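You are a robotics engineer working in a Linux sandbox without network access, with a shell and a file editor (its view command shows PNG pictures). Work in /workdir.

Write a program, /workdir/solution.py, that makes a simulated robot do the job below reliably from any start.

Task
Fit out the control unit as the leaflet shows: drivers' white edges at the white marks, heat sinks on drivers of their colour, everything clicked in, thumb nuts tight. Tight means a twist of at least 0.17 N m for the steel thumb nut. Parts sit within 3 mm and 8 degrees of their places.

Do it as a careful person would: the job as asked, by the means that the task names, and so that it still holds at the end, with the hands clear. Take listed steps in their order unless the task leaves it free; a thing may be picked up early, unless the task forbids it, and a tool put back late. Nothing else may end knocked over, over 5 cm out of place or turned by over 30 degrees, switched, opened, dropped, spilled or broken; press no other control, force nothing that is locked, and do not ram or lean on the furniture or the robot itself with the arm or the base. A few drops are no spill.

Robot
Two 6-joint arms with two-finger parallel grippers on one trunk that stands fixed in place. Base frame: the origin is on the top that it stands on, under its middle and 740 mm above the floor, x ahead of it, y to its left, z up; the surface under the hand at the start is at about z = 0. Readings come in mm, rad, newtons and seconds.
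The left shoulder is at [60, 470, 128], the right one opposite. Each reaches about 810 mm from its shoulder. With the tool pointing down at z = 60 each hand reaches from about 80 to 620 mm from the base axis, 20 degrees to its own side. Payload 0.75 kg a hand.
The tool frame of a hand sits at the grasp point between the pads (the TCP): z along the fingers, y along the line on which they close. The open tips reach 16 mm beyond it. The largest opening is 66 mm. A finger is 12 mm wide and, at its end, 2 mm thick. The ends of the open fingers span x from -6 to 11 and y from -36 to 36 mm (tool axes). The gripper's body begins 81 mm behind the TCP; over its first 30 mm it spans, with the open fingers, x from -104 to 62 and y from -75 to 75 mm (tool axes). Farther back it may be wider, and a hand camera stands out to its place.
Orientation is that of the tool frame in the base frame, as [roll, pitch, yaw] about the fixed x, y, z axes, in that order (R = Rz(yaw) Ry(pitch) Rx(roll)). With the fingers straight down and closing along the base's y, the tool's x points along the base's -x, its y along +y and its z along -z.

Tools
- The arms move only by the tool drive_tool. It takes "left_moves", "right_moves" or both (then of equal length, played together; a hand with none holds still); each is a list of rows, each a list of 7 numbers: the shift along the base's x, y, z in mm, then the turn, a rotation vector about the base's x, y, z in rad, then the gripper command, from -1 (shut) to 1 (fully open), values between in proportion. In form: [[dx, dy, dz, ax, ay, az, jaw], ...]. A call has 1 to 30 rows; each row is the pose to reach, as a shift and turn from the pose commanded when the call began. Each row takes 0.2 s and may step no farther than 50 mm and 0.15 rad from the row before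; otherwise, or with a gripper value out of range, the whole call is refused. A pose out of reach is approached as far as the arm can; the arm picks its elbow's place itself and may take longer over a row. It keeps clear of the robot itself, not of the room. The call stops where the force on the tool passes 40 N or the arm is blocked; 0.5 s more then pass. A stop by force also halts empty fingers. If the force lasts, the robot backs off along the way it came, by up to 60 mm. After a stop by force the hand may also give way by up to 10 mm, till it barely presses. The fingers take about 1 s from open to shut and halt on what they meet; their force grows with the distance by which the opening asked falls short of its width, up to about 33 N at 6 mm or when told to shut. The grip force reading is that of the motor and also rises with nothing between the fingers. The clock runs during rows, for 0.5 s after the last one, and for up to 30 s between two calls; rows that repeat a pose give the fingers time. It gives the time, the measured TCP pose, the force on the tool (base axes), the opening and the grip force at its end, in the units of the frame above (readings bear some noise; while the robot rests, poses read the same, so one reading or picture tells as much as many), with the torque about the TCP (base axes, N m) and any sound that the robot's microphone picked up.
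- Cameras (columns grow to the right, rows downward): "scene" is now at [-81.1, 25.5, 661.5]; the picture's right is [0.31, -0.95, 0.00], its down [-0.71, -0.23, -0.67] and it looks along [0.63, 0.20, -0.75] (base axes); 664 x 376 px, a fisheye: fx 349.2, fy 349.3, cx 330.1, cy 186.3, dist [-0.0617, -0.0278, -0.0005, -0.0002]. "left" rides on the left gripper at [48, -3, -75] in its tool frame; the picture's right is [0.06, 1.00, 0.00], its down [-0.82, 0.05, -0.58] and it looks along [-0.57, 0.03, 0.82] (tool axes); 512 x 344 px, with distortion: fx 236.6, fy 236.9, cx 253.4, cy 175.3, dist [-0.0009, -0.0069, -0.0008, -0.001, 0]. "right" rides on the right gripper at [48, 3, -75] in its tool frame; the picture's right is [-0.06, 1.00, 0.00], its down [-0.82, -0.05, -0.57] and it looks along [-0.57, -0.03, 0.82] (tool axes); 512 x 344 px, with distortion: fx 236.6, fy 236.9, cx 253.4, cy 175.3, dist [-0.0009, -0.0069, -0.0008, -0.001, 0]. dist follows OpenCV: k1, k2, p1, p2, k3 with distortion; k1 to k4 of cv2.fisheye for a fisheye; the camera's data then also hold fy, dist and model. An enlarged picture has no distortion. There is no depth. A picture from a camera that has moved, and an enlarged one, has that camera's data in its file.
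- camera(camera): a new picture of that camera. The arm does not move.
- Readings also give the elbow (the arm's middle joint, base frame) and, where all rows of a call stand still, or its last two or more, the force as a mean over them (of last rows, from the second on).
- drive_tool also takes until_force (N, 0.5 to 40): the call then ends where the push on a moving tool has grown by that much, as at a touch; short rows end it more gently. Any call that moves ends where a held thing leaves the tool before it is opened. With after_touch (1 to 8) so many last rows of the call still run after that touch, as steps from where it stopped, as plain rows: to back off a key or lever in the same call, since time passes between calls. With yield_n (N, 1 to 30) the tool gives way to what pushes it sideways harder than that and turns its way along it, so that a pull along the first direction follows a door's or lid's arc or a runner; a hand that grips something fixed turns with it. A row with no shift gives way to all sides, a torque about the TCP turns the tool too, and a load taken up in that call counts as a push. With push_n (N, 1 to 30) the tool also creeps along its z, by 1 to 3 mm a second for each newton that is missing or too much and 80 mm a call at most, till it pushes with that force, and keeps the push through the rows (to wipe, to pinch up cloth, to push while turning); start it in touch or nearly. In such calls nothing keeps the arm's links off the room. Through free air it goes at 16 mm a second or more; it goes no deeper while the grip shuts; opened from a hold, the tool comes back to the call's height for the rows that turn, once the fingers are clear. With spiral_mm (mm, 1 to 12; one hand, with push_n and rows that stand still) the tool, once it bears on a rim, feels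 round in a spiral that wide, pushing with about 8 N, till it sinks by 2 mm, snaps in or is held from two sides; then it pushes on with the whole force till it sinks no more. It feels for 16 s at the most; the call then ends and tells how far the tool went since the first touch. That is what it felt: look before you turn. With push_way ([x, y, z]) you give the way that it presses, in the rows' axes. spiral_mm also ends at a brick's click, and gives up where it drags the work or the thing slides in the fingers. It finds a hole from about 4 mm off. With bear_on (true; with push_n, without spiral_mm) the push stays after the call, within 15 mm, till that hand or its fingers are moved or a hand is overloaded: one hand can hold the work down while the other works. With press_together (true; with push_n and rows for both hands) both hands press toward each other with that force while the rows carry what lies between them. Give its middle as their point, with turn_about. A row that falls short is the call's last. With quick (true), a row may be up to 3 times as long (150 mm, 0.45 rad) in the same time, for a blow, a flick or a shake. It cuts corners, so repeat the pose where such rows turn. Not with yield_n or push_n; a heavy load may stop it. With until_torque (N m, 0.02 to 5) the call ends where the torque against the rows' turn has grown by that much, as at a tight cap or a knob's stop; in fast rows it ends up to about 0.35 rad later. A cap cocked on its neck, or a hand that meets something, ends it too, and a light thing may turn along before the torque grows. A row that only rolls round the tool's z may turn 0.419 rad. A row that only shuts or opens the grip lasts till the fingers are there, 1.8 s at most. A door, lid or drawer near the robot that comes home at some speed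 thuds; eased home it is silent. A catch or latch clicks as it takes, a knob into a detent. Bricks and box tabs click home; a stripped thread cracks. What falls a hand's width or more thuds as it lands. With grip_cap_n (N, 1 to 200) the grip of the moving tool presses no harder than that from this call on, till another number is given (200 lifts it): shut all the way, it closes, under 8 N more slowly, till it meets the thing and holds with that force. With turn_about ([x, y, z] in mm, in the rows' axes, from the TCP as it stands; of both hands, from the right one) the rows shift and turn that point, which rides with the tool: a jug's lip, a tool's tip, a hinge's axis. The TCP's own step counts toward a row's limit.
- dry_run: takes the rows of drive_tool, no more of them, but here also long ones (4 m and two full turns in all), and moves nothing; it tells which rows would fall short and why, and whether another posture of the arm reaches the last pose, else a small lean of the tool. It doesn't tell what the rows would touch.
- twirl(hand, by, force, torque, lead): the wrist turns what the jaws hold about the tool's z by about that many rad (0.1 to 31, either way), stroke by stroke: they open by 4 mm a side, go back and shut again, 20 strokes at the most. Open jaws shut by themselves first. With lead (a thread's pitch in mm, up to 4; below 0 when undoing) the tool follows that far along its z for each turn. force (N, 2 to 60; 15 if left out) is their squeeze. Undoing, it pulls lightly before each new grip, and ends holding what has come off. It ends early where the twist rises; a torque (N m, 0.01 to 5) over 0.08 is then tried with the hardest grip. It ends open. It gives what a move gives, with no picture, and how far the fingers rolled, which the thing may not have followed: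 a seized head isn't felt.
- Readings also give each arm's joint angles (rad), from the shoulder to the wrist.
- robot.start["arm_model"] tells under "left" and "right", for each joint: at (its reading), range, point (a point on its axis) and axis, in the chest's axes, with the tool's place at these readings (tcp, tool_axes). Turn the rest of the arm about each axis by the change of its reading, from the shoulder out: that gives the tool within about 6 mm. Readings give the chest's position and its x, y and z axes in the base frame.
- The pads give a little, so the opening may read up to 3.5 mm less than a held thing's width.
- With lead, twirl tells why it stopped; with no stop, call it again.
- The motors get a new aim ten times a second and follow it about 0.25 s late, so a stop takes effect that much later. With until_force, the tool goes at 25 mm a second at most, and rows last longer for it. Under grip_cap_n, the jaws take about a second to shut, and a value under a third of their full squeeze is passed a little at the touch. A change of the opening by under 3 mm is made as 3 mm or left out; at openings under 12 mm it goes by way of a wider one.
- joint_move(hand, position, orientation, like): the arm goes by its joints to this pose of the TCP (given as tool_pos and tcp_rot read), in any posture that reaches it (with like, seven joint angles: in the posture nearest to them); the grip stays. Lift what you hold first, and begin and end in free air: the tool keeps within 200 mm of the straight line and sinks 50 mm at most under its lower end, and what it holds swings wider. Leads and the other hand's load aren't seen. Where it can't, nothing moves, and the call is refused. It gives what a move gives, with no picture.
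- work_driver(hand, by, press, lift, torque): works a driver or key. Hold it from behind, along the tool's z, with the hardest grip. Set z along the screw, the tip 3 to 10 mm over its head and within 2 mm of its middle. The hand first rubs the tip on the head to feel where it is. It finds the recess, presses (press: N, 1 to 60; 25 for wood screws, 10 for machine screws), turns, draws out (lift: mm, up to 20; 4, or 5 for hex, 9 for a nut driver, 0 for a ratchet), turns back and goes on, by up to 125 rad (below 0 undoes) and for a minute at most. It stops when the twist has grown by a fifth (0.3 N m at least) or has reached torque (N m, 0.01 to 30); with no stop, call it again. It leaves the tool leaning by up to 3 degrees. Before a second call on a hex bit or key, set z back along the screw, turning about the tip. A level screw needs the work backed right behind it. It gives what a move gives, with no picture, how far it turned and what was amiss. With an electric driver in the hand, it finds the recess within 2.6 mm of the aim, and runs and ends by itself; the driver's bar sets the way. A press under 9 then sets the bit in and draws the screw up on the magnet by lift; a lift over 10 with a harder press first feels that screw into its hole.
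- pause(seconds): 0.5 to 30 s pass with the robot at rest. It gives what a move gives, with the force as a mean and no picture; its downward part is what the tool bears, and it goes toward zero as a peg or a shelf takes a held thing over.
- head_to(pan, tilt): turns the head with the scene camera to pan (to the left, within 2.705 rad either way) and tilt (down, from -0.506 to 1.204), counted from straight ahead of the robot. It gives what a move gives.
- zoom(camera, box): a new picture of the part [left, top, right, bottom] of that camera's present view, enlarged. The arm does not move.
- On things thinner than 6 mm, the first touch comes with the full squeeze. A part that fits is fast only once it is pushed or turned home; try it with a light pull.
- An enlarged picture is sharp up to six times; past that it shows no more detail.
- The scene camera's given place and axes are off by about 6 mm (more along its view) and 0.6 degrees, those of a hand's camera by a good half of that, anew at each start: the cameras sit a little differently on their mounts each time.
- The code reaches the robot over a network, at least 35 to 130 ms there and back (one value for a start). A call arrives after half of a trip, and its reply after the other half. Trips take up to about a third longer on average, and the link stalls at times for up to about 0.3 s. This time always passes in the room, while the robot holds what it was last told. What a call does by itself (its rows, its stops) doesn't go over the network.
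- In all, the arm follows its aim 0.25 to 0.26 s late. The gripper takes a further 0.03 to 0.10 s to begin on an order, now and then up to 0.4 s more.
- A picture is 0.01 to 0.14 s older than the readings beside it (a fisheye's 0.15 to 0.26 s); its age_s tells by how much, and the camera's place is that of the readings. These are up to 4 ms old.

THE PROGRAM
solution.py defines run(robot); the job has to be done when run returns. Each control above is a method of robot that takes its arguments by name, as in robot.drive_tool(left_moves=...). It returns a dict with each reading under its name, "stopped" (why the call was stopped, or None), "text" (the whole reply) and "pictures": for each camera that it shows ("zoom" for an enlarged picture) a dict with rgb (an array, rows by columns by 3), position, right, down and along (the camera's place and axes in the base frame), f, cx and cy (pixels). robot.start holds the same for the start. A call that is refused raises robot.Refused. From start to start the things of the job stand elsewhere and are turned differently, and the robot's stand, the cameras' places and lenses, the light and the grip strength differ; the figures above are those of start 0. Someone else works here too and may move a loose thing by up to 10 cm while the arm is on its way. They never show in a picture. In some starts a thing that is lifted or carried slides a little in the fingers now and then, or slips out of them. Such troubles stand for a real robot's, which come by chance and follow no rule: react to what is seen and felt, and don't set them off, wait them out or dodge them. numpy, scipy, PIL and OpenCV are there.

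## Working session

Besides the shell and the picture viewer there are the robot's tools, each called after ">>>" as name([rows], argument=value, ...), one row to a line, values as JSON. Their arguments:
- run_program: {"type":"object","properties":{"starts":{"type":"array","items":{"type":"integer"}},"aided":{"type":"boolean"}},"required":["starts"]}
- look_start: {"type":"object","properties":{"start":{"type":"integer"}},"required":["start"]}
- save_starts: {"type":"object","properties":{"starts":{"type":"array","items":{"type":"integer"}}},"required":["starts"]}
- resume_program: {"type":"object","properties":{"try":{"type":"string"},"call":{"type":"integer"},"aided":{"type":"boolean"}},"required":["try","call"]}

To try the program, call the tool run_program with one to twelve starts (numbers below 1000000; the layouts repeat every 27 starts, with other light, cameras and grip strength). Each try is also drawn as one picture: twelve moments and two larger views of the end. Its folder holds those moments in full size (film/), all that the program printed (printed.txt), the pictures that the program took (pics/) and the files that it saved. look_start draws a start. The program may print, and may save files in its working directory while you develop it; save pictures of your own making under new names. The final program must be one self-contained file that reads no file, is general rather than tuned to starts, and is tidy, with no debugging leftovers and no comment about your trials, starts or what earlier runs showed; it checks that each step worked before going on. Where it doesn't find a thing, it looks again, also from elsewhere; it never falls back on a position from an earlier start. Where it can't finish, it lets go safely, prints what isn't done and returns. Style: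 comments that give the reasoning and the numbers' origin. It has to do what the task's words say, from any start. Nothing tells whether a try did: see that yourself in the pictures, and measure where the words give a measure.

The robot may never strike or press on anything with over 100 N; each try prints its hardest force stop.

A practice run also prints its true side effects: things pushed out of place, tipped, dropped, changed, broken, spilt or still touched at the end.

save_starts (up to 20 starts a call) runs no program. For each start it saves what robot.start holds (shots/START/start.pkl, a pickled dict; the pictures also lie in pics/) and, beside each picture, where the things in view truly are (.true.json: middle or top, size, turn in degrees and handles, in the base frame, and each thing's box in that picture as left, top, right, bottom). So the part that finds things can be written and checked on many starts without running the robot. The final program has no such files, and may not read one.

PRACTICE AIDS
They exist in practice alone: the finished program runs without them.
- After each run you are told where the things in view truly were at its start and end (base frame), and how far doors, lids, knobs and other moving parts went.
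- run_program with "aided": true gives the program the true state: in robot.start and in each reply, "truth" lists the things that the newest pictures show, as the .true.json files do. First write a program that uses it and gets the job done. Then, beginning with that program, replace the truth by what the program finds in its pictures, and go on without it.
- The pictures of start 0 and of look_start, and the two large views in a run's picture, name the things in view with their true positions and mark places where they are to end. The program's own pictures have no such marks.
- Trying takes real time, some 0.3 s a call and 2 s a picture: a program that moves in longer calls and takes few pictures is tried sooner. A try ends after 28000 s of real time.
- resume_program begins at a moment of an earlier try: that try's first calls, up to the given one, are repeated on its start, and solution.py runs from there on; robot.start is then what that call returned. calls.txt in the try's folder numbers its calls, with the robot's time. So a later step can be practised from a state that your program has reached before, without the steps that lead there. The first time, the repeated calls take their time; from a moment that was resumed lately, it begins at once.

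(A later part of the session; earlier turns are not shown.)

```bash
cd /workdir && cat src/70_skills.py
```

```text
# ------------------------------------------------------------------ seeing, taking and fitting a part

GOOD = 0.45     # least share of its edges that a thing must show to count as seen; true fits show 0.6 to 0.9
NUT_OPENING = 32
NUT_TWIST = 0.17 + 0.025 + 0.03     # N m: the task's twist, the roll joint's own friction and the reading's noise


class Watcher(Planner):
    """Looks at things from close by, with the hands' cameras."""

    def near(self, point, distance, but=None):
        return [(shape, T) for shape, T in self.bodies(but) if shape.distance(carry(inv(T), [point]))[0] < distance]

    def see_loose(self, arm, part, spread, place=None):
        """Finds a loose part within so many mm of where it is thought to be, or of that place."""
        middle = carry(part.T, part.shape.middle) if place is None else place
        view, hand = arm.look(middle, part.shape.radius + spread + 4), arm.bodies()
        for shape, T in self.racks.items():
            if spread > 15 and nearest(middle[None], [(shape, T)]) < 40:
                loose = [(p.shape, p.T) for p in self.parts if p.T is not None]
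                level = flat(*T[:2, 3], yaw_of(T))
                found = fit(view, shape, level, stiffness([6, 6, 1.5, 0.3, 0.3, 2], level[:3, :3]), 6, loose + hand, hand)
                log('  rack', found.score, found.count, gap(T, found.T))
                if found.score > GOOD and found.count > 60:
                    self.racks[shape] = found.T
        known, spot = self.near(middle, 100 + spread, but=part), spot_under(middle, self.unit)
        propped = nearest(middle[None], known, 200) < part.shape.radius + max(spread - 20, 5)
        best, standing = None, [(UNIT, self.unit), *self.seated(), *self.racks.items()]
        own, others = [] if part.T is None else [[part.T]], [part.usual_poses(spot), part.any_poses(spot)]
        for guesses in others + own if spread > 15 else own + others:
            if best and best.score > (0.68 if propped else 0.55):
                break
            sigmas = [4, 4, 4, 12, 12, 12] if propped or best else [4, 4, 1.5, *[0.1 if part.kind == 'nut' else 1] * 2, 10]
            found = locate(view, part.shape, guesses, spread, sigmas, known, hand, tries=4 + len(guesses) // 50, edges=propped)
            for _ in range(2):
                found.T = fit(view, part.shape, found.T, stiffness(sigmas, found.T[:3, :3]), 1.0, known + hand, hand).T
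            still = fit(view, part.shape, found.T, stiffness([0.1] * 6), 0.1, known + hand, hand)
            # A few edges can fit by chance. Nothing hovers, or lies inside the table or another thing, pins aside.
            points = carry(found.T, part.shape.edge_at)
            body, borne = points[part.shape.edge_at[:, 2] >= 0], min(points[:, 2].min(), nearest(points, standing)) < 9
            found.score = still.score * (still.count > 70 and borne and min(body[:, 2].min() + 3, nearest(body, standing)) > -4.5)
            found.worth = found.score + 0.2 * np.clip(found.share, 0, 1) * (found.score > 0)
            log('  see', part.name, len(guesses), found.score, found.share, carry(found.T, part.shape.middle), 'moved', carry(found.T, part.shape.middle) - middle,
                'tilt', np.arccos(np.abs(found.T[2, :3]).max()) / DEG)
            if best is None or found.worth > best.worth + 0.04:
                best = found
        # A lamp's glare can wash its colours out, so less is asked of a part that shows just where it was seen before.
        T = best.T if part.T is None else part.turned_like(best.T, part.T)
        expected = part.T is not None and norm(carry(T, part.shape.middle) - middle) < 7 and norm(gap(part.T, T)[3:]) < 20 * DEG
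        if best.worth < GOOD + (-0.07 if expected else 0.04) or best.share < (-0.05 if expected or best.score > 0.55 else 0.08):
            part.missed.append(middle)
            return False
        part.T = T
        return True

    def look_from(self, place, distance, number):
        """Takes a free hand to where it sees a place from that distance; another number gives another side."""
        for arm in sorted(self.arms, key=lambda arm: norm(place - SHOULDER[arm.side])):
            postures = [] if arm.held else self.viewpoints(arm, place, distance, 3)
            if postures:
                self.park(self.other(arm))
                arm.open_to(66)
                self.travel(arm, postures[number % len(postures)])
                arm.follow([arm.aim] * 3)
                return arm
        return None

    def inspect(self, part, place, spread=25):
        """Goes and looks for the part within so many mm of a place."""
        place = spot_under(place, self.unit) + [0, 0, 8]
        arm = self.look_from(place, 140 + part.shape.radius + spread, part.misses(place))
        return arm is not None and self.see_loose(arm, part, spread, place)

    def glance(self, part, place):
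        """The spots within 120 mm of a place where something unknown has the part's colours."""
        arm = self.look_from(place, 280, len(part.missed) // 8)
        if arm is None:
            return []
        known = self.near(place, 300, but=part) + arm.bodies()
        spots = Patch(arm.look(place, 125), place, 60, 60, known, 7, False).spots(part.paints)
        log('  glance', place, spots)
        return [spot for spot in spots if nearest(spot[None], [(LEAFLET, self.leaflet), *self.fixed[-1:]]) > 5]

    def search(self, part):
        """Looks for a part that the scene camera has missed: where there are hints of it, then where the arms and the
        unit stand in that camera's way, on the unit and the racks, and at last all over the table."""
        def suspects():
            yield from (hint for hint in part.hints if part.misses(hint) < 2)
            for place in places:
                yield from (spot for spot in self.glance(part, place) if part.misses(spot) < 3)
            yield from (carry(T, (x, 0, 0)) for T in self.racks.values() for x in range(-100, 101, 40))

        part.T, last = None, part.hints[0] if part.hints else np.zeros(3)
        middle = self.unit[:3, 3]
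        places = [place * [1, 1, 0] + [100, 0.3 * place[1], 0] for place in SHOULDER.values()]
        places += [middle + 130 * unit(middle), middle + PCB_TOP * UP] + [T[:3, 3] for T in self.racks.values()]
        places += sorted((np.array([x, y, 0.0]) for x in (30, 200, 370, 540) for y in range(-595, 596, 170)), key=lambda place: norm(place - last))
        if not any(self.inspect(part, place) for place in suspects()):
            raise Trouble(f'the {part.name} is nowhere to be seen')

    def see_held(self, arm, view=None):
        """Finds how the part sits between the fingers. It may have slid along the pads and turned about the line between them."""
        part, T, hand = arm.held, arm.T, arm.bodies()[:1]
        view = view or arm.look(carry(T @ arm.grip, part.shape.corners), 10)
        expected, known = T @ arm.taken, self.near(T[:3, 3], 150) + hand
        if part.kind == 'nut':
            # Its knurls blur its size, so the picture only tells its direction. On the tool's axis, that gives its depth.
            found = best_fit(view, part.shape, [expected @ shift(z=z) for z in (0, -2, 2, -4, 4)],
                             stiffness([0.05, 0.05, 3, 0.1, 0.1, 0.1]), 1.5, known, hand)
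            log('  held nut', found.score, found.count, gap(expected, found.T))
            if found.score < 0.25:
                arm.grasp = arm.grasp._replace(cost=CARRY_ONLY)
            arm.grip = inv(T) @ found.T
            return
        prior = stiffness([1.5, 0.7, 0.8, 1.5, 3, 1.5], arm.taken[:3, :3])

        def turned(angle):
            return T @ shift(*TIP) @ pose(ry(angle * DEG)) @ shift(*-TIP) @ arm.taken

        # Seen from one side, a pose that is turned and nearer fits almost as well as the true one. So each look
        # starts afresh from the grip as it was taken, and another grip has to fit clearly better.
        best = fit(view, part.shape, expected, prior, 1.2, known, hand)
        log('  held', part.name, best.score, best.count, gap(inv(arm.taken), inv(best.T) @ T) / [1, 1, 1, DEG, DEG, DEG], 'opening', arm.opening)
        before = fit(view, part.shape, T @ arm.grip, stiffness([0.03] * 6), 0.1, known, hand)
        log('   before', before.score)
        if arm.grip is not arm.taken and before.score > best.score - 0.03:
            best = before
        if best.score < 0.6:
            fits = [fit(view, part.shape, turned(a), prior / 4, 2.5, known, hand, expected) for a in (0, -7, 7)]
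            fits.append(locate(view, part.shape, [turned(a) for a in range(-40, 41, 8)], 8, [3, 3, 3, 6, 6, 6], known, hand, level=False))
            again = max((fit(view, part.shape, found.T, prior, 1.0, known, hand) for found in fits), key=lambda f: f.score)
            log('  held again', again.score, again.count, gap(inv(arm.taken), inv(again.T) @ T) / [1, 1, 1, DEG, DEG, DEG])
            if again.score > max(best.score + 0.15, 0.5) and again.count > 0.6 * best.count:
                best = again
                arm.hold(part, arm.grasp, part.turned_like(inv(T) @ best.T, arm.taken))
        arm.grip = part.turned_like(inv(T) @ best.T, arm.taken) if best.score > 0.25 else arm.taken

    def see_unit(self, arm, view):
        """Finds the unit from the piece of it in the view. It is light, and may have slid by some mm under a push."""
        def level(T):
            return flat(*T[:2, 3], yaw_of(T))

        hand = arm.bodies()
        found = fit(view, UNIT, self.unit, stiffness([3, 3, 0.7, 0.2, 0.2, 1]), 2.5, self.seated() + hand, hand, level(self.unit), 1000)
        if found.score < 0.55:
            for step_xy in itertools.product((0, -5, 5, -10, 10), repeat=2):
                self.unit, before = shift(*step_xy) @ self.unit, self.unit
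                again = fit(view, UNIT, self.unit, stiffness([8, 8, 0.7, 0.2, 0.2, 3]), 3.5, self.seated() + hand, hand, level(self.unit))
                found, self.unit = max(found, again, key=lambda f: f.score - 0.05 * (f is again)), before
        log('  unit', found.score, found.count, gap(self.unit, found.T) / [1, 1, 1, DEG, DEG, DEG], 'z', found.T[2, 3])
        if found.score < 0.38:
            raise Lost('the unit is not where it was')
        self.unit = found.T

    def see_seated(self, arm, part):
        """The pose of a part that was let go of in its seat, or None if it isn't near there."""
        view = arm.look(carry(self.unit @ part.seat, part.shape.corners), 20)
        self.see_unit(arm, view)
        seat, hand = self.unit @ part.seat, arm.bodies()
        lean = min(5 * DEG, 3 / part.shape.radius)
        starts = [EYE] + [shift(z=1) @ pose(R(side * lean)) for R in (rx, ry) for side in SIDES]
        starts += [] if part.clicked else [shift(z=2.5), shift(z=part.rim)]
        found = best_fit(view, part.shape, [seat @ start for start in starts], stiffness([1, 1, 0.6 if part.clicked else 1.5, 3, 3, 3]),
                         1.5, [(UNIT, self.unit), *self.seated(part), *hand], hand)
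        log('  seated', part.name, found.score, found.count, gap(seat, found.T) / [1, 1, 1, DEG, DEG, DEG])
        return found.T if found.score > 0.4 else None

    def nut_height(self, arm, part):
        """How far above the bridge a nut stands on its stud."""
        view = arm.look(carry(self.unit @ part.seat, (0, 0, NUT_TOP)), 45)
        self.see_unit(arm, view)
        seat, hand = self.unit @ part.seat, arm.bodies()
        found = max((fit(view, part.shape, seat @ shift(z=height), stiffness([0.2, 0.2, 3, 0.1, 0.1, 0.1]), 1.5,
                         [(UNIT, self.unit), *self.seated(part), *hand], hand) for height in (0, 3, 6)), key=lambda f: f.score)
        log('  nut height', found.score, gap(seat, found.T))
        if found.score < 0.2:
            part.seated = False
            raise Lost(f'the {part.name} is not on its stud')
        return gap(seat, found.T)[2]


class Worker(Watcher):
    """Handles the parts."""

    def close_on(self, arm, part, T, grasp, look):
        """Brings the open fingers round the part at T and shuts them. look() gives its pose from close by."""
        # The tips stop 6 mm short of the part's nearest corner for the last look.
        short = TIP[2] - carry(inv(grasp.T), part.shape.corners[np.linalg.norm(part.shape.corners - grasp.T[:3, 3], axis=1) < 50])[:, 2].min(initial=0) + 6
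        for _ in range(3):
            way = (T @ grasp.T)[:3, 2]
            arm.settle(pulled_back(T @ grasp.T, short), way)
            T = look()
            miss = gap(arm.T @ shift(*TIP), pulled_back(T @ grasp.T, short) @ shift(*TIP))
            if norm(miss[:2]) < 3.0 and norm(miss[3:5]) < 4 * DEG and abs(miss[5]) < 6 * DEG:
                break
        target, opening = T @ grasp.T, arm.opening

        def to_go():
            return (carry(target, TIP) - carry(arm.T, TIP)) @ way

        arm.trim(target, way, TIP, 15, 0.7)
        for spare in (3.0, 0.3):
            arm.steer(target, way, TIP, max(to_go() - spare, 0))
        if to_go() > 1.2:
            arm.steer(target, way, TIP, min(to_go(), 3))
        arm.trim(target, way, TIP, 15, 1.3)
        log('  at part', gap(T @ grasp.T, arm.T) / [1, 1, 1, DEG, DEG, DEG], arm.reading('force'))
        if to_go() > 2.5:
            self.let_go(arm, opening, -way)
            raise Trouble(f'the fingers do not get round the {part.name}')
        arm.open_to(0)
        log('  shut', arm.opening, arm.reading('gripper_force'), gap(T @ grasp.T, arm.T) / [1, 1, 1, DEG, DEG, DEG])
        # The pads give by up to 3.5 mm.
        if not max(grasp.width - (4.5 if grasp.cost < ASIDE_ONLY else 12), 1.5) < arm.opening < grasp.width + 2:
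            shut = arm.opening
            self.let_go(arm, opening, -way)
            raise Trouble(f'the fingers shut to {shut} mm on the {part.name}')
        arm.hold(part, grasp, inv(arm.T) @ T)

    def approach(self, option, part, dearer):
        """Goes to where the option begins and looks at the part. Tells whether it is still good, or at most that much dearer."""
        arm, grasp = option.arm, option.grasp
        part.T = option.T
        self.park(self.other(arm))
        arm.open_to(min(option.opening + 20, 66))
        self.travel(arm, arm.solve(arm.within_reach(pulled_back(part.T @ grasp.T, 45))))
        arm.follow([arm.aim] * 2)
        if not self.see_loose(arm, part, 25):
            part.failures[arm.side, grasp.number] += 1
            raise Lost(f'the {part.name} is not where it was')
        again = self.options(arm, part, [part.T], [grasp], 8)
        return bool(again) and again[0].cost < option.cost + dearer and norm(gap(option.T, part.T)[3:]) < 20 * DEG

    def take(self, option, part):
        arm = option.arm

        def look():
            if not self.see_loose(arm, part, 4):
                raise Lost(f'the {part.name} is not where it was')
            return part.T

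        part.failures[arm.side, option.grasp.number] += 1
        arm.open_to(option.opening)
< truncated lines 245-313 >
...ertools.product((0, -1.5, 1.5, -4, 4)[:3 if found.score > 0.35 and spread < 3 else 5], repeat=2)
            found = best_fit(view, part.shape, [shift(*view.T[:3, :2] @ s) @ error @ held[1] for s in steps],
                             stiffness([1, 1, 1, 1.5, 1.5, 1.5]), 1.5, hands, hands)
            log('  given', found.score, found.count, gap(error @ held[1], found.T) / [1, 1, 1, DEG, DEG, DEG])
            if found.score < 0.25:
                raise Trouble(f'the {taker.side} hand does not see the {part.name}')
            return found.T

        self.park(taker)
        self.travel(giver, giver.solve(meeting @ inv(giver.grip)))
        giver.follow([giver.aim] * 3)
        self.see_held(giver)
        taker.open_to(max(grasp.width + 12, 15))
        T = giver.T @ giver.grip
        self.travel(taker, taker.solve(pulled_back(T @ grasp.T, 55)))
        taker.follow([taker.aim] * 2)
        self.close_on(taker, part, look(6), grasp, lambda: look(2))
        self.let_go(giver, giver.grasp.width + 12, -giver.T[:3, 2])
        taker.glide([pulled_back(taker.T, d) for d in (5, 15, 30)])
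        self.see_held(taker)

    def line_up(self, arm, seat):
        """Brings the held part to where a dip takes it into the mouth of its seat, which is given in the unit's frame."""
        part, mouth = arm.held, max(arm.held.rim - 1, 0)

        def target(height):
            return self.unit @ shift(z=height) @ seat @ inv(arm.grip)

        def miss():
            q = arm.dipped(arm.q, arm.grip[:3, 3], carry(self.unit @ seat, (0, 0, mouth))[2])
            log('  miss', gap(self.unit @ shift(z=mouth) @ seat, arm.place(q) @ arm.grip) / [1, 1, 1, DEG, DEG, DEG], self.height(arm, seat) - part.rim)
            return gap(self.unit @ shift(z=mouth) @ seat, arm.place(q) @ arm.grip)

        self.park(self.other(arm))
        self.travel(arm, arm.solve(arm.within_reach(target(part.rim + 33))))
        for turn in range(5):
            off = miss()
            if not turn or norm(off[:2]) > 3.5 or norm(off[3:5]) > (1 + 0.5 * turn) * DEG or self.height(arm, seat) < part.rim + 2:
                level = carry(self.unit @ seat, (0, 0, part.rim + 7))[2]
                arm.settle(arm.place(arm.dipped(arm.solve(target(mouth)), arm.grip[:3, 3], level)), -UP)
            arm.trim(target(mouth), -UP, arm.grip[:3, 3], part.shape.radius, 0.35 if turn else 1, self.height(arm, seat) - mouth)
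            view = arm.look(carry(self.unit @ seat, [(0, 0, 0), (0, 0, part.rim + 20)]), part.shape.radius + 16)
            self.see_unit(arm, view)
            self.see_held(arm, view)
            if not self.still_fits(arm, seat):
                raise Trouble(f'the {part.name} has slid in the fingers')
            off = miss()
            if norm(off[:2]) + abs(off[5]) * part.shape.radius < 0.8 and norm(off[3:5]) < (1.5 + 0.5 * turn) * DEG:
                return

    def still_fits(self, arm, seat):
        """Whether the part can be set in as it is now held; the last 2.5 mm can be pressed afterwards."""
        height = arm.held.rim if arm.held.kind == 'nut' else 2.5
        return arm.grasp.cost < CARRY_ONLY and self.options(arm, arm.held, [self.unit @ shift(z=height) @ seat],
                                                            [arm.grasp._replace(T=inv(arm.grip))], arm.held.rim + 5.5 - height)

    def press(self, arm, point, forces):
        """Presses down with that point of the tool, harder step by step, until something snaps."""
        heard = len(self.link.sounds)
        for force in forces:
            try:
                arm.follow([arm.q + SHOULDER_JOINT * friction(arm.q) + arm.leaning(-UP * force, carry(arm.T, point))] * 3)
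            except Stopped:
                break
            log('    press', force, arm.reading('force'), carry(arm.T, TIP))
            if self.link.snapped(heard) or norm(arm.reading('force')) > 35:
                break

    def height(self, arm, seat):
        return gap(self.unit @ seat, arm.T @ arm.grip)[2]

    def feel_in(self, arm, seat):
        """Lowers the part past the rim of its seat. Where it bears on the rim, it is lifted and tried a little aside."""
        part, point, heard = arm.held, arm.grip[:3, 3], len(self.link.sounds)
        probes = [np.zeros(3)] + [1.5 * rz(k * np.pi / 3)[:, 0] for k in (0, 3, 1, 4, 2, 5)]
        # A nut's depth in the fingers is unsure, so a first touch beside the hole finds the stud's top.
        probes, top = ([4 * np.eye(3)[arm.grasp.axis], probes[0], *probes], -np.inf) if part.kind == 'nut' else (probes, part.rim)

        def astray():
            # A nut that bears on one side of its stud slides off it, and sinks beside it.
            return norm(gap(self.unit @ seat, arm.T @ arm.grip)[:2]) * (part.kind == 'nut')

        def below(level):
            log('  height', gap(self.unit @ seat, arm.T @ arm.grip) / [1, 1, 1, DEG, DEG, DEG], arm.reading('force'))
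            return (self.height(arm, seat) < level and astray() < 4) or self.link.snapped(heard)

        for k, probe in enumerate(probes):
            if k and norm(gap(self.unit @ seat, arm.T @ arm.grip)[3:5]) > 4 * DEG:
                break
            for _ in range(4):
                if k and self.height(arm, seat) < top + 1.5:
                    arm.dip(point, self.height(arm, seat) - top - 4, 0)
            if probe.any() or k:
                arm.trim(self.unit @ seat @ shift(*probe) @ shift(z=part.rim) @ inv(arm.grip), -UP, point, part.shape.radius, 0.3,
                         self.height(arm, seat) - part.rim)
            arm.dip(point, max(self.height(arm, seat) - part.rim, 0), 4)
            if not below(top - 1.8):
                arm.dip(point, 0, 6)
            if below(top - 1.8) or not part.rim:
                return
            touch = self.height(arm, seat)
            if top > -np.inf and astray() < 2.2:
                arm.rock(point, 8)
                if below(touch - 1):
                    return
            top = max(top, touch)
        self.give_up(arm)

    def give_up(self, arm):
        """After two such tries the part is laid down and taken anew."""
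        arm.grasp = arm.grasp._replace(cost=arm.grasp.cost + CARRY_ONLY / 2)
        raise Trouble(f'the {arm.held.name} does not go in')

    def leave(self, arm, opening):
        """Lets go of a part in its seat."""
        arm.held.seated = True
        arm.relax()
        self.let_go(arm, opening, UP)

    def click_in(self, option, seat):
        arm, part, heard = option.arm, option.arm.held, len(self.link.sounds)
        point = arm.grip[:3, 3]

        def stalled():
            # The sockets' funnels end about 3 mm above the seat, and their catches are 2 mm above it.
            return part.rim and self.height(arm, seat) > 2.6 and not self.link.snapped(heard)

        try:
            self.feel_in(arm, seat)
            if stalled():
                arm.dip(point, 0, 8)
            # Pins bind in a funnel rather than slide down it; rocking walks them down.
            for force in (8, 10, 10, 12, 12, 14, 14):
                if stalled():
                    arm.rock(point, force)
                    log('  height', gap(self.unit @ seat, arm.T @ arm.grip) / [1, 1, 1, DEG, DEG, DEG], arm.reading('force'))
            if not self.link.snapped(heard):
                self.press(arm, point, (8, 13, 18) if self.height(arm, seat) > 4 else (8, 13, 18, 22, 26))
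            if stalled():
                self.give_up(arm)
        except Trouble:
            if not self.link.snapped(heard):
                raise
        part.clicked = self.link.snapped(heard)
        log('  sounds', self.link.sounds[heard:])
        self.leave(arm, option.opening)
        self.finish(arm, part)

    def finish(self, arm, part):
        """Checks a part that was left in its seat, and presses it home if it has not clicked or is not level."""
        for turn in range(4):
            T = self.see_seated(arm, part)
            seat = self.unit @ part.seat
            off = gap(seat, seat if T is None else T)
            if part.clicked and T is not None and norm(off[:3]) < (2, 2.5, 3, 3)[turn] and norm(off[3:]) < (4.5, 6, 8, 8)[turn] * DEG:
                break
            pokes = [o for a in self.arms for o in self.options(a, part, [seat], pokes_of(part, off[3:]), 12)]
            if turn == 3 - part.clicked or not pokes or norm(off[:2]) > 2.5 or off[2] > max(part.rim - 1, 3.5):
                break
            arm = self.poke(part, min(pokes, key=lambda o: o.cost + 5 * (o.arm is not arm)), off[2])
        # What has clicked holds fast: pulling at it would only drag the unit.
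        part.fitted = part.clicked
        if not part.fitted:
            part.seated, part.T = False, seat if T is None else T
            raise Trouble(f'the {part.name} has not clicked in')

    def poke(self, part, option, height):
        """Presses down, with the shut fingertips, a part that stands so much too high."""
        arm, target = option.arm, shift(z=height) @ option.T @ option.grasp.T

        def drop():
            return (carry(arm.T, TIP) - carry(target, TIP))[2]

        self.park(self.other(arm))
        self.travel(arm, arm.solve(arm.within_reach(shift(z=30) @ target)))
        arm.open_to(0)
        arm.settle(shift(z=8) @ target, -UP)
        arm.trim(target, -UP, TIP, 5, 0.5, drop())
        heard = len(self.link.sounds)
        arm.dip(TIP, drop(), 5)
        self.press(arm, TIP, (8, 14) if part.clicked else (8, 14, 20, 26, 32))
        part.clicked |= self.link.snapped(heard)
        arm.relax()
        self.let_go(arm, 0, UP)
        arm.open_to(36)
        return arm

    def set_on_studs(self, option, seat):
        arm, part = option.arm, option.arm.held
        self.feel_in(arm, seat)
        for _ in range(5):
            arm.steer(self.unit @ seat @ inv(arm.grip), -UP, arm.grip[:3, 3], np.clip(self.height(arm, seat) + 1, 0, 5))
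            log('  height', gap(self.unit @ seat, arm.T @ arm.grip) / [1, 1, 1, DEG, DEG, DEG], arm.reading('force'))
        self.press(arm, arm.grip[:3, 3], (4, 8))
        self.leave(arm, option.opening)
        self.check_bridge(arm, part)

    def check_bridge(self, arm, part):
        T = self.see_seated(arm, part)
        seat = self.unit @ part.seat
        part.fitted = T is not None and np.abs(carry(inv(seat) @ T, part.shape.corners) - part.shape.corners).max() < 3
        if not part.fitted:
            part.seated, part.T = False, seat if T is None else T
            raise Trouble(f'the {part.name} has not gone down on the studs')

    def screw_on(self, option, seat):
        arm, part = option.arm, option.arm.held
        self.feel_in(arm, seat)
        arm.held, part.seated = None, True
        self.tighten(arm, part)

    def return_to(self, part):
        """Goes on with a part that was left in its seat when a mishap came in between."""
        options = self.fittings(part)
        if not options:
            raise Trouble(f'no hand reaches the {part.name}')
        arm, seat = options[0].arm, inv(self.unit) @ options[0].T
        point, level = TIP * [0, 0, 1], carry(options[0].T, (0, 0, 6.5))[2]

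        def target():
            return self.unit @ seat @ options[0].grasp.T

        self.park(self.other(arm))
        arm.open_to(NUT_OPENING + 6)
        self.travel(arm, arm.dipped(arm.solve(target()), point, level + 50))
        if part.kind != 'nut':
            arm.follow([arm.aim] * 2)
            return (self.check_bridge if part.kind == 'bridge' else self.finish)(arm, part)
        for height in (45, 20):
            arm.come_in(arm.place(arm.dipped(arm.solve(target()), point, level + height)), -UP)
            self.nut_height(arm, part)
        arm.trim(target(), -UP, point, 15, 0.7, carry(arm.T, point)[2] - level)
        arm.dip(point, carry(arm.T, point)[2] - level, 0)
        arm.open_to(0)
        self.tighten(arm, part)

    def tighten(self, arm, part):
        """Runs the nut down with the roll joint alone, while the other joints stay stuck where they are. Strokes of
        three quarters of a turn, or of one where there is no room, make each grip square to the last: so the
        fingers keep the hand centred. The pads slip at about 0.25 N m, and that is the twist the nut gets."""
        def tips():
            return carry(inv(self.unit @ part.seat) @ arm.T, TIP)[2]

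        def twist(angle, **options):
            return -arm.T[:3, 2] @ arm.roll_to(angle, **options)[f'{arm.side}_ft_torque']

        def tight():
            # The nut keeps the highest twist; two readings of it guard against their noise.
            return len(twists) > 1 and np.mean(sorted(twists)[-2:]) > NUT_TWIST

        def keep_height(low, high):
            # While the shoulder sticks, more is asked of it.
            extra = 0
            for _ in range(6):
                before = tips()
                if not low < before < high:
                    arm.dip(TIP, before - 7 + np.copysign(extra, before - 7), 0, arm.aim)
                    extra = extra + 2 if abs(tips() - before) < 1 else 0

        opening, around = NUT_OPENING + 6, [(LEAFLET, self.leaflet), (HAND_BODY, self.other(arm).T)]
        strokes = [(-2.5, 1.5 * np.pi - 2.5)] + [(arm.q[5] + a, arm.q[5] + a + np.pi / 2) for a in np.linspace(-np.pi / 2, 0, 5)]
        first, last = max(strokes, key=lambda s: min(self.roll_room(arm, np.linspace(s[0], s[1] + 0.6, 20), opening, around), 6)
                          - 9 * (s[0] < -2.8 or s[1] > 2.3))
        twists = []
        arm.relax()
        # Its M6 thread goes 1 mm a turn and has 6 mm to go.
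        for _ in range(round(9 * 2 * np.pi / (last - first))):
            if not arm.rests or not 19 < arm.opening < 26:
                break
            # Unless the hand leans on it, the nut draws the light unit up off the table or turns it.
            arm.dip(TIP, 0, 4, arm.aim)
            try:
                twist(max(last, arm.aim[5]), until_torque=0.15)
            except Stopped as stop:
                if 'torque' not in str(stop):
                    raise
                arm.dip(TIP, 0, 5)
                while len(twists) < 3 or (len(twists) < 6 and not tight()):
                    twists.append(twist(arm.aim[5] + 0.1))
                log('  twists', np.array(twists), tips())
                break
            log('  stroke', tips(), carry(inv(self.unit @ part.seat) @ arm.T, [0, 0, 16])[:2], arm.q[5], arm.opening)
            arm.follow([np.where(SHOULDER_JOINT, arm.q, arm.aim)] * 2)
            arm.open_to(opening)
            # The tips go back up the nut's side, clear of the bridge. A stretched arm also rises or sinks as it rolls.
            keep_height(4, 12)
            arm.follow([np.r_[np.where(SHOULDER_JOINT, arm.q, arm.aim)[:5], angle] for angle in (arm.aim[5], first)])
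            keep_height(4, 10)
            arm.open_to(0)
        arm.relax()
        self.let_go(arm, opening, UP)
        part.fitted = self.nut_height(arm, part) < 2.5 and tight()
```

```bash
cd /workdir && sed -n 238,318p src/70_skills.py; cat src/90_job.py
```

```text
        def look():
            if not self.see_loose(arm, part, 4):
                raise Lost(f'the {part.name} is not where it was')
            return part.T

        part.failures[arm.side, option.grasp.number] += 1
        arm.open_to(option.opening)
        self.close_on(arm, part, part.T, option.grasp, look)
        if part.kind == 'nut' and option.grasp.cost < CARRY_ONLY:
            self.centre(arm)
        start = arm.T
        arm.glide([shift(z=z) @ start for z in (2, 5, 9, 15, 25)])
        part.failures[arm.side, option.grasp.number] -= 1
        self.see_held(arm)

    def roll_room(self, arm, angles, opening, bodies):
        """The least room that the hand has at these angles of its roll joint."""
        return min(min(self.clearance(arm, np.r_[arm.q[:5], angle], opening, bodies)) for angle in angles)

    def centre(self, arm):
        """Grips a nut that stands on the table again, a quarter turn on. That pushes it onto the axis of the wrist."""
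        part, bodies, start, depth = arm.held, self.bodies(), arm.aim, arm.grip[2, 3]
        turns = [turn for turn in (np.pi / 2, -np.pi / 2) if abs(start[5] + turn) < HIGHEST[5]]
        turn = max(turns, key=lambda turn: self.roll_room(arm, start[5] + np.linspace(0, turn, 7), NUT_OPENING, bodies))
        if self.roll_room(arm, start[5] + np.linspace(0, turn, 7), NUT_OPENING, bodies) < 0.5:
            arm.grasp = arm.grasp._replace(cost=CARRY_ONLY)
            return
        arm.open_to(NUT_OPENING)
        arm.roll_to(start[5] + turn)
        arm.open_to(0)
        arm.hold(part, arm.grasp, pose(arm.grip[:3, :3], (-arm.flange[0, 3], 0, depth)))

    def let_go(self, arm, opening, way):
        """Opens the fingers and draws them off along way."""
        arm.held = None
        arm.open_to(opening)
        start = arm.T
        arm.glide([shift(*way * d) @ start for d in (2, 5, 9, 15, 25, 40, 40)])
        arm.rested()

    def lay_down(self, option):
        arm, part = option.arm, option.arm.held

        def target(height):
            return shift(z=height) @ option.T @ inv(arm.grip)

        def lowest():
            return min(carry(arm.T @ arm.grip, part.shape.corners)[:, 2].min(), carry(arm.T, hand_points(round(arm.opening))[0])[:, 2].min())

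        self.park(self.other(arm))
        self.travel(arm, arm.solve(arm.within_reach(target(30))))
        arm.settle(target(10), -UP)
        self.see_held(arm)
        for spare in (3, 0):
            start = arm.T
            arm.glide([shift(z=-d * max(lowest() - spare, 0)) @ start for d in (0.5, 1)])
        part.T = part.resting(option.T[:3, :3], carry(arm.T @ arm.grip, part.shape.middle) * [1, 1, 0])
        self.let_go(arm, option.opening, UP)

    def hand_over(self, giver, meeting, option):
        """The other hand takes the part from the giver at the meeting pose, by the option's grasp."""
        part, taker, grasp = giver.held, option.arm, option.grasp
        error = EYE     # the two arms' calibrations differ by a little

        def look(spread):
            nonlocal error
            giver.check(self.link.last)
            expected = error @ giver.T @ giver.grip
            view, own = taker.look(carry(expected, part.shape.middle), part.shape.radius + spread + 8), taker.bodies()
            theirs, held = giver.bodies()
            found = fit(view, theirs[0], error @ theirs[1], stiffness([spread] * 3 + [0.5] * 3), spread, [(part.shape, expected), *own], own)
            log('  giver', found.score, found.count, gap(error @ theirs[1], found.T) / [1, 1, 1, DEG, DEG, DEG])
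            if found.score > 0.35:
                error = found.T @ inv(theirs[1])
            hands = [(theirs[0], error @ theirs[1]), *own]
            steps = itertools.product((0, -1.5, 1.5, -4, 4)[:3 if found.score > 0.35 and spread < 3 else 5], repeat=2)
            found = best_fit(view, part.shape, [shift(*view.T[:3, :2] @ s) @ error @ held[1] for s in steps],
                             stiffness([1, 1, 1, 1.5, 1.5, 1.5]), 1.5, hands, hands)
            log('  given', found.score, found.count, gap(error @ held[1], found.T) / [1, 1, 1, DEG, DEG, DEG])
            if found.score < 0.25:
                raise Trouble(f'the {taker.side} hand does not see the {part.name}')

# ------------------------------------------------------------------ the job

class Job(Worker):
    def plan(self, part):
        """A route to the part's seat, or else a detour that begins with its first entry, or None."""
        fittings = self.fittings(part)
        return self.route(part, self.takings(part, part.T), fittings) or self.detour(part, self.takings(part, part.T, np.inf), fittings)

    def fetch(self, part):
        """Takes the part up, and passes it on if it has to be turned."""
        plan = None if part.T is None else self.plan(part)
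        if plan is None:
            if part.T is None or not self.inspect(part, carry(part.T, part.shape.middle)):
                self.search(part)
            plan = self.plan(part)
        for dearer in (4, 8, 20, 20):
            if plan is None:
                raise Trouble(f'no hand can take the {part.name} where it lies')
            log('PLAN', part.name, len(plan), plan[0].arm.side, plan[0].grasp.axis, plan[0].grasp.cost, plan[0].cost, plan[-1].arm.side, plan[-1].grasp.cost, plan[-1].cost)
            if self.approach(plan[0], part, dearer):
                break
            plan = self.plan(part)
        else:
            raise Trouble(f'the {part.name} looks different from each side')
        self.take(plan[0], part)
        if len(plan) == 2:
            self.put_aside(plan[0].arm)
        elif plan[1] is not None:
            self.hand_over(plan[0].arm, plan[1], plan[2])

    def put_aside(self, arm):
        """Lays the held part down where it can be taken better."""
        part = arm.held
        held = Option(0, arm, arm.grasp._replace(T=inv(arm.grip)), arm.T @ arm.grip, arm.opening)
        detour = self.detour(part, [held], self.fittings(part))
        if detour is None:
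            raise Trouble(f'there is no room to lay the {part.name} down')
        log('ASIDE', part.name, detour[1].T[:3, 3])
        self.lay_down(detour[1])

    def deliver(self, arm):
        """Fits the held part if the way it is held allows that."""
        part = arm.held
        fittings = [option for option in self.fittings(part) if option.arm is arm and option.grasp.number == arm.grasp.number
                    and self.still_fits(arm, inv(self.unit) @ option.T)]
        if not fittings:
            return self.put_aside(arm)
        seat = inv(self.unit) @ fittings[0].T
        self.line_up(arm, seat)
        {'bridge': self.set_on_studs, 'nut': self.screw_on}.get(part.kind, self.click_in)(fittings[0], seat)

    def back_off(self):
        """After a mishap, takes both hands away from whatever they may be touching."""
        for arm in sorted(self.arms, key=lambda arm: arm.held is not None):
            arm.relax()
            if arm.T[2, 3] < 230:
                start = arm.T
                way = UP if arm.held else -start[:3, 2]
                arm.glide([shift(*way * d) @ start for d in (3, 8, 15, 30, 30)])
            arm.rested()

    def install(self, part):
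        mishap = None
        for _ in range(10):
            try:
                if mishap:
                    self.back_off()
                    if isinstance(mishap, Lost) or (part.T is None and not part.seated and not self.holder(part)):
                        self.survey()
                    mishap = None
                if part.seated:
                    self.return_to(part)
                elif not self.holder(part):
                    self.fetch(part)
                if self.holder(part):
                    self.deliver(self.holder(part))
            except Trouble as trouble:
                log('TROUBLE', trouble)
                mishap = trouble
            if part.fitted:
                return
        raise mishap or Trouble(f'the {part.name} cannot be brought to its place')

    def clear_hands(self):
        """Lays down whatever is still held, and draws both hands away from the work."""
        for _ in range(3):
            try:
                self.back_off()
                for arm in self.arms:
                    if arm.held:
                        self.put_aside(arm)
                    self.park(arm)
                return
            except Trouble as trouble:
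                print(f'While clearing the hands: {trouble}')


def run(robot):
    job = Job(robot)
    try:
        job.set_up()
        for part in job.parts:
            job.install(part)
    except (Trouble, robot.Refused) as trouble:
        print(f'Giving up: {trouble}')
    if job.unit is not None:
        job.clear_hands()
    missing = [part.name for part in job.parts if not part.fitted]
    print('Not fitted: ' + ', '.join(missing) if missing else 'The control unit is fitted out.')
```

```bash
cd /workdir && cat src/50_arm.py
```

```text
# ------------------------------------------------------------------ the arms
# The links are those of robot.start['arm_model']: waist, shoulder, elbow and a wrist whose three axes meet.

SHOULDER = {'left': np.array([59.7, 470, 128.1]), 'right': np.array([59.7, -470, 128.1])}
JOINT_SIGNS = {'left': np.array([-1, 1, 1, -1, 1, -1]), 'right': np.ones(6)}
UPPER_ARM, FOREARM, HAND, ELBOW_BEND = 305.94, 300.0, 200.0, 0.1974
# The joints' ranges less a margin; the elbow and the wrist also stay away from their straight positions.
LOWEST = np.array([-2.9, -1.7, 0.34, -2.9, 0.35, -2.9])
HIGHEST = np.array([2.9, 1.17, 2.95, 2.9, 2.1, 2.9])
# On the way it may use a part of that margin.
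ENDS = LOWEST - [0.1, 0.08, 0.1, 0.1, 0.2, 0.1], HIGHEST + [0.1, 0.03, 0.12, 0.1, 0.07, 0.1]
# A joint sticks until its aim has moved by up to this much (rad), as seen in sweeps back and forth.
STICKING = np.array([0.012, 0.055, 0.028, 0.022, 0.018, 0.014])
# By so much the places scatter where it comes to rest on the same move.
SCATTER = np.array([0.002, 0.005, 0.007, 0.003, 0.005, 0.003])
# The joints' stiffness in N mm per rad.
SPRINGS = np.array([43, 265, 227, 10.4, 37, 10.4]) * 1e3
# Swung to and fro by these angles, a wrist joint ends within 2 mrad of its aim; else it moves in jumps of 5 to 12.
SHAKE = np.array([18, -14, 11, -9, 7, -5, 3, 0, 0]) / 1000
SHOULDER_JOINT, ROLL_JOINT = np.eye(6)[[1, 5]]
REACH = 604.0
DOWN = np.diag([-1.0, 1.0, -1.0])


def forward(side, q):
    upper, fore = rz(q[0]) @ ry(q[1] + ELBOW_BEND), rz(q[0]) @ ry(q[1] + q[2])
    R = fore @ rz(q[3]) @ ry(q[4]) @ rz(q[5])
    return pose(R, SHOULDER[side] + UPPER_ARM * upper[:, 2] + FOREARM * fore[:, 2] + HAND * R[:, 2])


def inverse(side, T):
    """Joint angles with the elbow up; for a pose that is too far, those of the arm stretched toward it."""
    wrist = T[:3, 3] - HAND * T[:3, 2] - SHOULDER[side]
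    bend = np.arccos(np.clip((wrist @ wrist - UPPER_ARM ** 2 - FOREARM ** 2) / (2 * UPPER_ARM * FOREARM), -1, 1))
    waist, elbow = np.arctan2(wrist[1], wrist[0]), bend + ELBOW_BEND
    shoulder = (np.arctan2(np.hypot(*wrist[:2]), wrist[2]) - ELBOW_BEND
                - np.arctan2(FOREARM * np.sin(bend), UPPER_ARM + FOREARM * np.cos(bend)))
    M = (rz(waist) @ ry(shoulder + elbow)).T @ T[:3, :3]
    return np.array([waist, shoulder, elbow, np.arctan2(M[1, 2], M[0, 2]), np.arccos(np.clip(M[2, 2], -1, 1)),
                     np.arctan2(M[2, 1], -M[2, 0])])


def droop(q):
    """How far the motors must aim beyond the joints to bear the arm's weight (fitted to rests in 32 postures)."""
    fore = ry(q[1] + q[2])
    wrist = fore @ rz(q[3])
    pull = np.cross(UP, (wrist @ ry(q[4]))[:, 2])
    shoulder = 2.8 - 20 * np.sin(q[1] + ELBOW_BEND) - 17.6 * np.sin(q[1] + q[2]) - 3 * pull[1]
    return np.array([0, shoulder, -4.7, -8.4 * pull @ fore[:, 2], -4 * pull @ wrist[:, 1], 0]) / 1000


def friction(q):
    """How far each joint trails its aim for its friction, which at the shoulder grows with the load."""
    return np.array([2.3, 8.3 - 460 * droop(q)[1], 7.7, 2.5, 4.0, 2.4]) / 1000


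def slack(q):
    """How far the tightest joint is from the end of its usable range."""
    return float(np.minimum(q - LOWEST, HIGHEST - q).min())


def picture_pose(picture):
    U, _, V = np.linalg.svd(np.array([picture['right'], picture['down'], picture['along']]).T)
    return pose(U @ V, picture['position'])


def swung(T, target, way, point):
    """The tool's pose T, turned about way like the target and swung about the wrist till that point of it lies on the
    line that runs along way through its place at the target. A millimetre leans it by just a quarter of a degree."""
    wrist, turn = carry(T, (0, 0, -HAND)), rotvec(target @ inv(T)) @ way
    lever = carry(T, point) - wrist
    miss = carry(target, point) - carry(T, point) - turn * np.cross(way, lever)
    return shift(*wrist) @ pose(rotation(turn * way + np.cross(way, miss) / (lever @ way))) @ shift(*-wrist) @ T


class Trouble(Exception):
    """A step did not come out as it should."""


class Stopped(Trouble):
    """The robot ended a move early."""


class Lost(Trouble):
    """A thing is not where it was thought to be."""


class Link:
    """The robot's controls and its newest readings."""

    def __init__(self, robot):
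        self.robot, self.angles, self.sounds = robot, {}, []
        self.take(robot.start)

    def take(self, reply):
        self.last = reply
        self.sounds += [reply['heard']] if reply.get('heard') else []
        for side in SHOULDER:
            q = np.array(reply[f'{side}_joint angles'])[[0, 1, 3, 4, 5, 6]] * JOINT_SIGNS[side]
            # The place of the TCP is read more finely than the joints' angles that it comes from.
            change = wrap(inverse(side, pose(forward(side, q)[:3, :3], reply[f'{side}_tool_pos'])) - q)
            self.angles[side] = q + change * (np.abs(change).max() < 0.03)
        return reply

    def snapped(self, since):
        return any('snap' in sound or 'click' in sound for sound in self.sounds[since:])

    def do(self, control, **arguments):
        return self.take(getattr(self.robot, control)(**arguments))

    def zoom(self, camera, box):
        return self.robot.zoom(camera=camera, box=[round(float(b), 1) for b in box])['pictures']['zoom']


class Arm:
    """One arm. Poses are the true ones of its fingers: the readings, corrected by the calibration."""

    def __init__(self, link, side, lens):
        self.link, self.side, self.lens = link, side, lens
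        self.base, self.offsets, self.flange = EYE, np.zeros(6), EYE
        self.sights = []                        # joint angles, the unit's pose in the tool frame, and its true pose
        self.mount = self.eye = inv(forward(side, self.q)) @ picture_pose(lens)     # the camera as told, and as it is
        self.tint = View(lens, EYE).tint
        self.aim, self.jaw = self.q, 1.0
        self.lead = np.zeros(6)                 # the way that each joint has turned last
        self.rests = 0                          # how often it has rested since the robot last shifted its aim
        self.bias = np.zeros(6)                 # what its friction has lately needed beyond the usual
        self.held = self.grasp = None           # the part between the fingers
        self.taken = self.grip = None           # its pose in the tool frame: when it was taken, and when last seen

    def reading(self, name):
        return self.link.last[f'{self.side}_{name}']

    @property
    def q(self):
        return self.link.angles[self.side]

    @property
    def opening(self):
        return self.reading('gripper_width')

    @property
    def T(self):
        return self.place(self.q)

    def place(self, q):
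        return self.base @ forward(self.side, q + self.offsets) @ self.flange

    def solve(self, T):
        q = inverse(self.side, inv(self.base) @ T @ inv(self.flange)) - self.offsets
        return np.r_[q[:5], wrap(q[5])]

    def within_reach(self, T):
        """The pose T, drawn level toward the shoulder by as much as it lies out of reach."""
        wrist = carry(inv(self.base) @ T @ inv(self.flange), (0, 0, -HAND)) - SHOULDER[self.side]
        excess = norm(wrist[:2]) - np.sqrt(max(REACH ** 2 - wrist[2] ** 2, 0))
        return shift(*(-max(excess, 0) * unit(wrist[:2]))) @ T

    def calibrate(self):
        """Fits the place of its base, its joints' offsets and its flange to the sights."""
        spreads = np.array([8, 8, 3, 0.01, 0.01, 0.02] + [0.05] * 6 + [1, 1, 1.5, 0.003, 0.003, 0.003])
        foot, weights, x = shift(*SHOULDER[self.side][:2]), np.ones(len(self.sights)), np.zeros(18)

        def misses(x):
            base, self.offsets, flange = (x * spreads).reshape(3, 6)
            self.base, self.flange = foot @ step(base) @ inv(foot), step(flange)
            return np.array([gap(true, self.place(q) @ seen) for q, seen, true in self.sights]) / [0.3, 0.3, 0.3, 0.002, 0.002, 0.0012]

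        for _ in range(3):
            x = least_squares(lambda x: np.r_[x, (misses(x) * weights[:, None]).ravel()], x, method='lm', ftol=1e-4, diff_step=None).x
            weights = 1 / np.sqrt(1 + (misses(x) ** 2).mean(1) / 2)
        log('  calibrate', np.sqrt((misses(x) ** 2).mean(0)), (x * spreads / np.r_[1, 1, 1, [DEG] * 9, 1, 1, 1, [DEG] * 3]))

    def hold(self, part, grasp, grip):
        """Notes a part between the fingers, which centre it and line it up with their pads."""
        closing, grip = grip[:3, grasp.axis], grip.copy()
        if part.kind != 'nut':
            grip[:3, :3] = rotation(np.cross(closing, [0, np.sign(closing[1]), 0])) @ grip[:3, :3]
        grip[1, 3] -= carry(grip, part.shape.middle)[1]
        self.held, self.grasp, self.taken, self.grip, part.T = part, grasp, grip, grip, None

    def bodies(self):
        """What of the hand hides things from its camera."""
        return [(fingers(round(self.opening * 2) / 2), self.T)] + ([(self.held.shape, self.T @ self.grip)] if self.held else [])

    def look(self, points, margin=0.0):
        """An enlarged picture that shows these points with so many mm round them."""
        lens, X = self.lens, carry(inv(self.T @ self.eye), np.atleast_2d(points))
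        depth = np.maximum(X[:, 2:], 30)
        at, pad = lens['f'] * X[:, :2] / depth + [lens['cx'], lens['cy']], lens['f'] * margin / depth
        size = np.array(lens['rgb'].shape[1::-1], float)
        low, high = np.clip((at - pad).min(0), 0, size), np.clip((at + pad).max(0), 0, size)
        # The shapes are true to about 0.2 mm: more than 6 pixels a mm would only show their faults.
        half = size / 2 * np.clip(max(((high - low) / size).max(), lens['f'] / depth.min() / 6), 1 / 6, 1)
        middle = np.clip((low + high) / 2, half, size - half)
        return View(self.link.zoom(self.side, [*(middle - half), *(middle + half)]), self.T @ self.eye, self.tint)

    def rows(self, aims):
        A, *rest = (forward(self.side, q + droop(q) + self.bias) for q in (self.aim, *aims))
        rows, turn = [], np.zeros(3)
        for B in rest:
            # Past half a turn the rotation vector goes on growing rather than flipping over.
            w = rotvec(B[:3, :3] @ A[:3, :3].T)
            turn = min(w, w - 2 * np.pi * unit(w), key=lambda v: norm(v - turn))
            rows.append([*map(float, B[:3, 3] - A[:3, 3]), *map(float, turn), self.jaw])
        return {f'{self.side}_moves': rows}

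    def allowed(self, T, spare):
        """The robot keeps the hand well away from the arm's own base, and only it knows just how far."""
        inward = SHOULDER[self.side][:2] - carry(T, TIP)[:2]
        if norm(inward) > 215:
            return True
        way = np.linspace(self.aim, self.solve(shift(*-60 * unit(inward), 130) @ T), 9)[1:]
        way = [*way, self.solve(shift(*spare * unit(inward)) @ T)]
        short = self.link.robot.dry_run(**self.rows(way)).get(f'{self.side} hand would fall short', '')
        return str(len(way)) not in short.split('(')[0]

    def follow(self, aims, **options):
        """Moves the aim through these joint angles, a row each, or more where a step is too long."""
        path, aims = [], np.clip(aims, *ENDS)
        for start, end in zip([self.aim, *aims], aims):
            n = 1
            while True:
                poses = [forward(self.side, start + (end - start) * k / n) for k in range(n + 1)]
                steps = np.array([gap(A, B) for A, B in zip(poses, poses[1:])])
                turn = 0.135 if np.abs(end - start)[:5].max() > 1e-9 else 0.3        # a mere roll may be faster
                if np.linalg.norm(steps[:, :3], axis=1).max() < 44 and np.linalg.norm(steps[:, 3:], axis=1).max() < turn:
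                    break
                n += 1 + n // 4
            path += [start + (end - start) * k / n for k in range(1, n + 1)]
            self.lead = np.clip(self.lead + (end - start) / friction(end), -1, 1)
        # 20 rows turn by less than half a turn, so that their rotation vectors stay unambiguous.
        for first in range(0, len(path), 20):
            reply = self.link.do('drive_tool', **self.rows(path[first:first + 20]), **options)
            self.aim = path[first:first + 20][-1]
            behind = np.abs(self.aim - self.q).max()
            short = 'short by' in reply['text'] or behind > 0.4
            if short or reply['stopped'] or 'now the measured one' in reply['text'] or 'push_n' in options:
                self.aim, self.lead, self.rests, self.bias = self.q, np.zeros(6), 0, np.zeros(6)
            self.check(reply)
            if short and behind > 0.1:
                raise Stopped(f'the {self.side} arm has fallen short')
        return reply

    def check(self, reply):
        # The thinnest part, a fuse, keeps the fingers more than 3 mm apart.
        if self.held and self.jaw == -1 and (self.opening < 1.5 or 'left the tool' in (reply['stopped'] or '')):
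            part, self.held = self.held, None
            part.hints = [carry(self.T @ self.grip, part.shape.middle)]
            raise Trouble(f'the {part.name} has slipped out of the {self.side} hand')
        if reply['stopped']:
            raise Stopped(reply['stopped'])

    def rested(self):
        """Rows count from the robot's own aim, which stops and falling short shift unseen. At rest in free air
        the joints tell where it is, but for where they happen to stick: so it is the mean of all the rests that
        counts, and what is left of each is put down to friction."""
        error, self.rests = self.aim - self.q - self.lead * friction(self.q), self.rests + 1
        change = error - np.clip(0.6 * error, -SCATTER, SCATTER)
        log('      rested', error * 1000, self.rests, self.bias * 1000)
        self.aim, self.bias = self.aim - change, (self.bias + change) * (1 - 1 / self.rests)

    def relax(self):
        """Ends any push or pull, and stays where it is."""
        self.follow([self.q] * 2)
        self.lead = np.zeros(6)

    def open_to(self, width, **options):
        self.jaw = float(np.clip(width / 33 - 1, -1, 1))
        return self.follow([self.aim] * 2, **options)

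    def roll_to(self, angle, **options):
        return self.follow([np.r_[self.aim[:5], angle]], **options)

    def come_in(self, target, way, back=25.0):
        """Arrives at the target along the direction way, from so many mm back, with every joint last moved as it
        moves on that way. Then the joints' friction holds the hand off its aim by the same amount each time,
        and the hand goes straight on when the aim does."""
        goal = self.solve(target)
        start, before = (goal + wrap(self.solve(self.within_reach(shift(*-way * d) @ target)) - goal) for d in (back, 6))
        turning = np.where(goal - before < -1e-3, -1, 1)
        aim = goal + turning * friction(goal)
        wound = aim - turning * np.maximum(turning * (goal - start), 1.3 * STICKING)
        self.follow([aim + start - goal, wound, wound, *(wound + (aim - wound) * k for k in (0.4, 0.7, 0.9, 1, 1, 1))])
        self.rested()

    def settle(self, target, way):
        """Comes in until the wrist can do the rest."""
        for _ in range(3):
            self.come_in(target, way)
            miss = carry(self.T, TIP) - carry(target, TIP)
            log('    settle', miss, rotvec(self.T @ inv(target)) / DEG)
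            if norm(np.cross(miss, way)) < 2.0 and norm(miss) < 4.0 and norm(gap(self.T, target)[3:]) < 1.0 * DEG:
                break

    def steer(self, target, way, point, advance):
        """Goes on along way by so many mm, and onto the target's line."""
        start = swung(self.T, target, way, point)
        self.glide([shift(*way * d) @ start for d in np.linspace(0, advance, int(advance / 4) + 2)[1:]])

    def trim(self, target, way, point, reach, fine=0.35, drop=0.0):
        """Swings a point of the tool onto the target's line, till no wrist joint puts it off by more than fine mm,
        nor what reaches so far out from the tool's axis. With drop, this is to hold after a dip by that much."""
        level = carry(self.T, point)[2] - drop
        for _ in range(5):
            q = self.dipped(self.q, point, level if drop else None)
            change = wrap(self.solve(swung(self.place(q), target, way, point)) - q)
            wrong = np.abs(change) * [0, 0, 0, HAND * np.sin(q[4]), HAND, reach] > fine
            log('    trim', change[3:] * 1000)
            if not wrong.any():
                break
            aim = np.where(wrong, self.q + change, self.aim)
            self.follow([aim + wrong * angle for angle in SHAKE])
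            self.aim, self.lead = aim + 0.6 * wrong * (self.q - aim), self.lead * ~wrong

    def dipped(self, q, point, level):
        """The joint angles q with the shoulder turned till that point of the tool is at that level."""
        for _ in range(3 if level is not None else 0):
            here, on = (carry(self.place(q + SHOULDER_JOINT * angle), point)[2] for angle in (0, 1e-3))
            q = q + SHOULDER_JOINT * 1e-3 * (level - here) / (on - here)
        return q

    def dip(self, point, drop, force, others=None):
        """Lowers a point of the tool by drop mm, and on till it bears with that force or a few mm more. Only the
        shoulder turns, and the others aim nearer to where they are: they stay stuck, so the way is a known arc without their jumps."""
        at, rising = carry(self.T, point), drop < 0 and not force
        lead, ease = SHOULDER_JOINT * (-1 if rising else 1), np.inf if rising else 0.6 * friction(self.q)
        others = self.aim + np.clip(self.q - self.aim, -ease, ease) if others is None else others
        aim = self.dipped(self.q, point, at[2] - drop) + lead * (friction(self.q) + self.leaning(-UP * force, at))
        start, aim = (np.where(SHOULDER_JOINT, shoulder, others) for shoulder in (self.aim, aim))
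        self.follow([*np.linspace(start, aim, int(abs(drop) / 3) + 3)[1:], aim])
        self.lead = lead

    def rock(self, point, force):
        """Presses down with that point of the tool, while the wrist pushes it round in a circle and twists it to and
        fro. Sideways it takes some 0.3 of the push to move a pin down a funnel; more would slide the unit."""
        at, ramp = carry(self.T, point), (0.5, 1, 1, 1, 1, 1, 1, 1, 0.7, 0.3)
        pressing = self.q + SHOULDER_JOINT * friction(self.q) + self.leaning(-UP * force, at)
        self.follow([pressing] + [pressing + share * (self.leaning(0.3 * force * rz(1.05 * k)[:, 0], at) + ROLL_JOINT * 0.02 * np.sin(1.7 * k))
                                  for k, share in enumerate(ramp)] + [pressing])

    def leaning(self, force, point):
        """By how much the aim must go beyond the joints for that point of the hand to press with that force (N)."""
        local = carry(inv(self.T), point)
        slopes = np.array([carry(self.place(self.q + 1e-4 * axis), local) - point for axis in np.eye(6)]) / 1e-4
        return slopes @ force / SPRINGS

    def glide(self, poses, **options):
        """Goes on from where the hand is through these poses. A joint that turns back is first given its slack."""
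        q, lead, half, aims = self.q, self.lead, friction(self.q), []
        sag = self.aim - q - lead * half
        for T in poses:
            new = q + wrap(self.solve(self.within_reach(T)) - q)
            turned = np.where(np.abs(new - q) > 0.0012, np.sign(new - q), lead)
            if (turned * lead < 0).any():
                aims.append(q + sag + turned * half)
            q, lead = new, turned
            aims.append(q + sag + lead * half)
        reply = self.follow([*aims, aims[-1]], **options)
        self.lead = lead
        return reply
```

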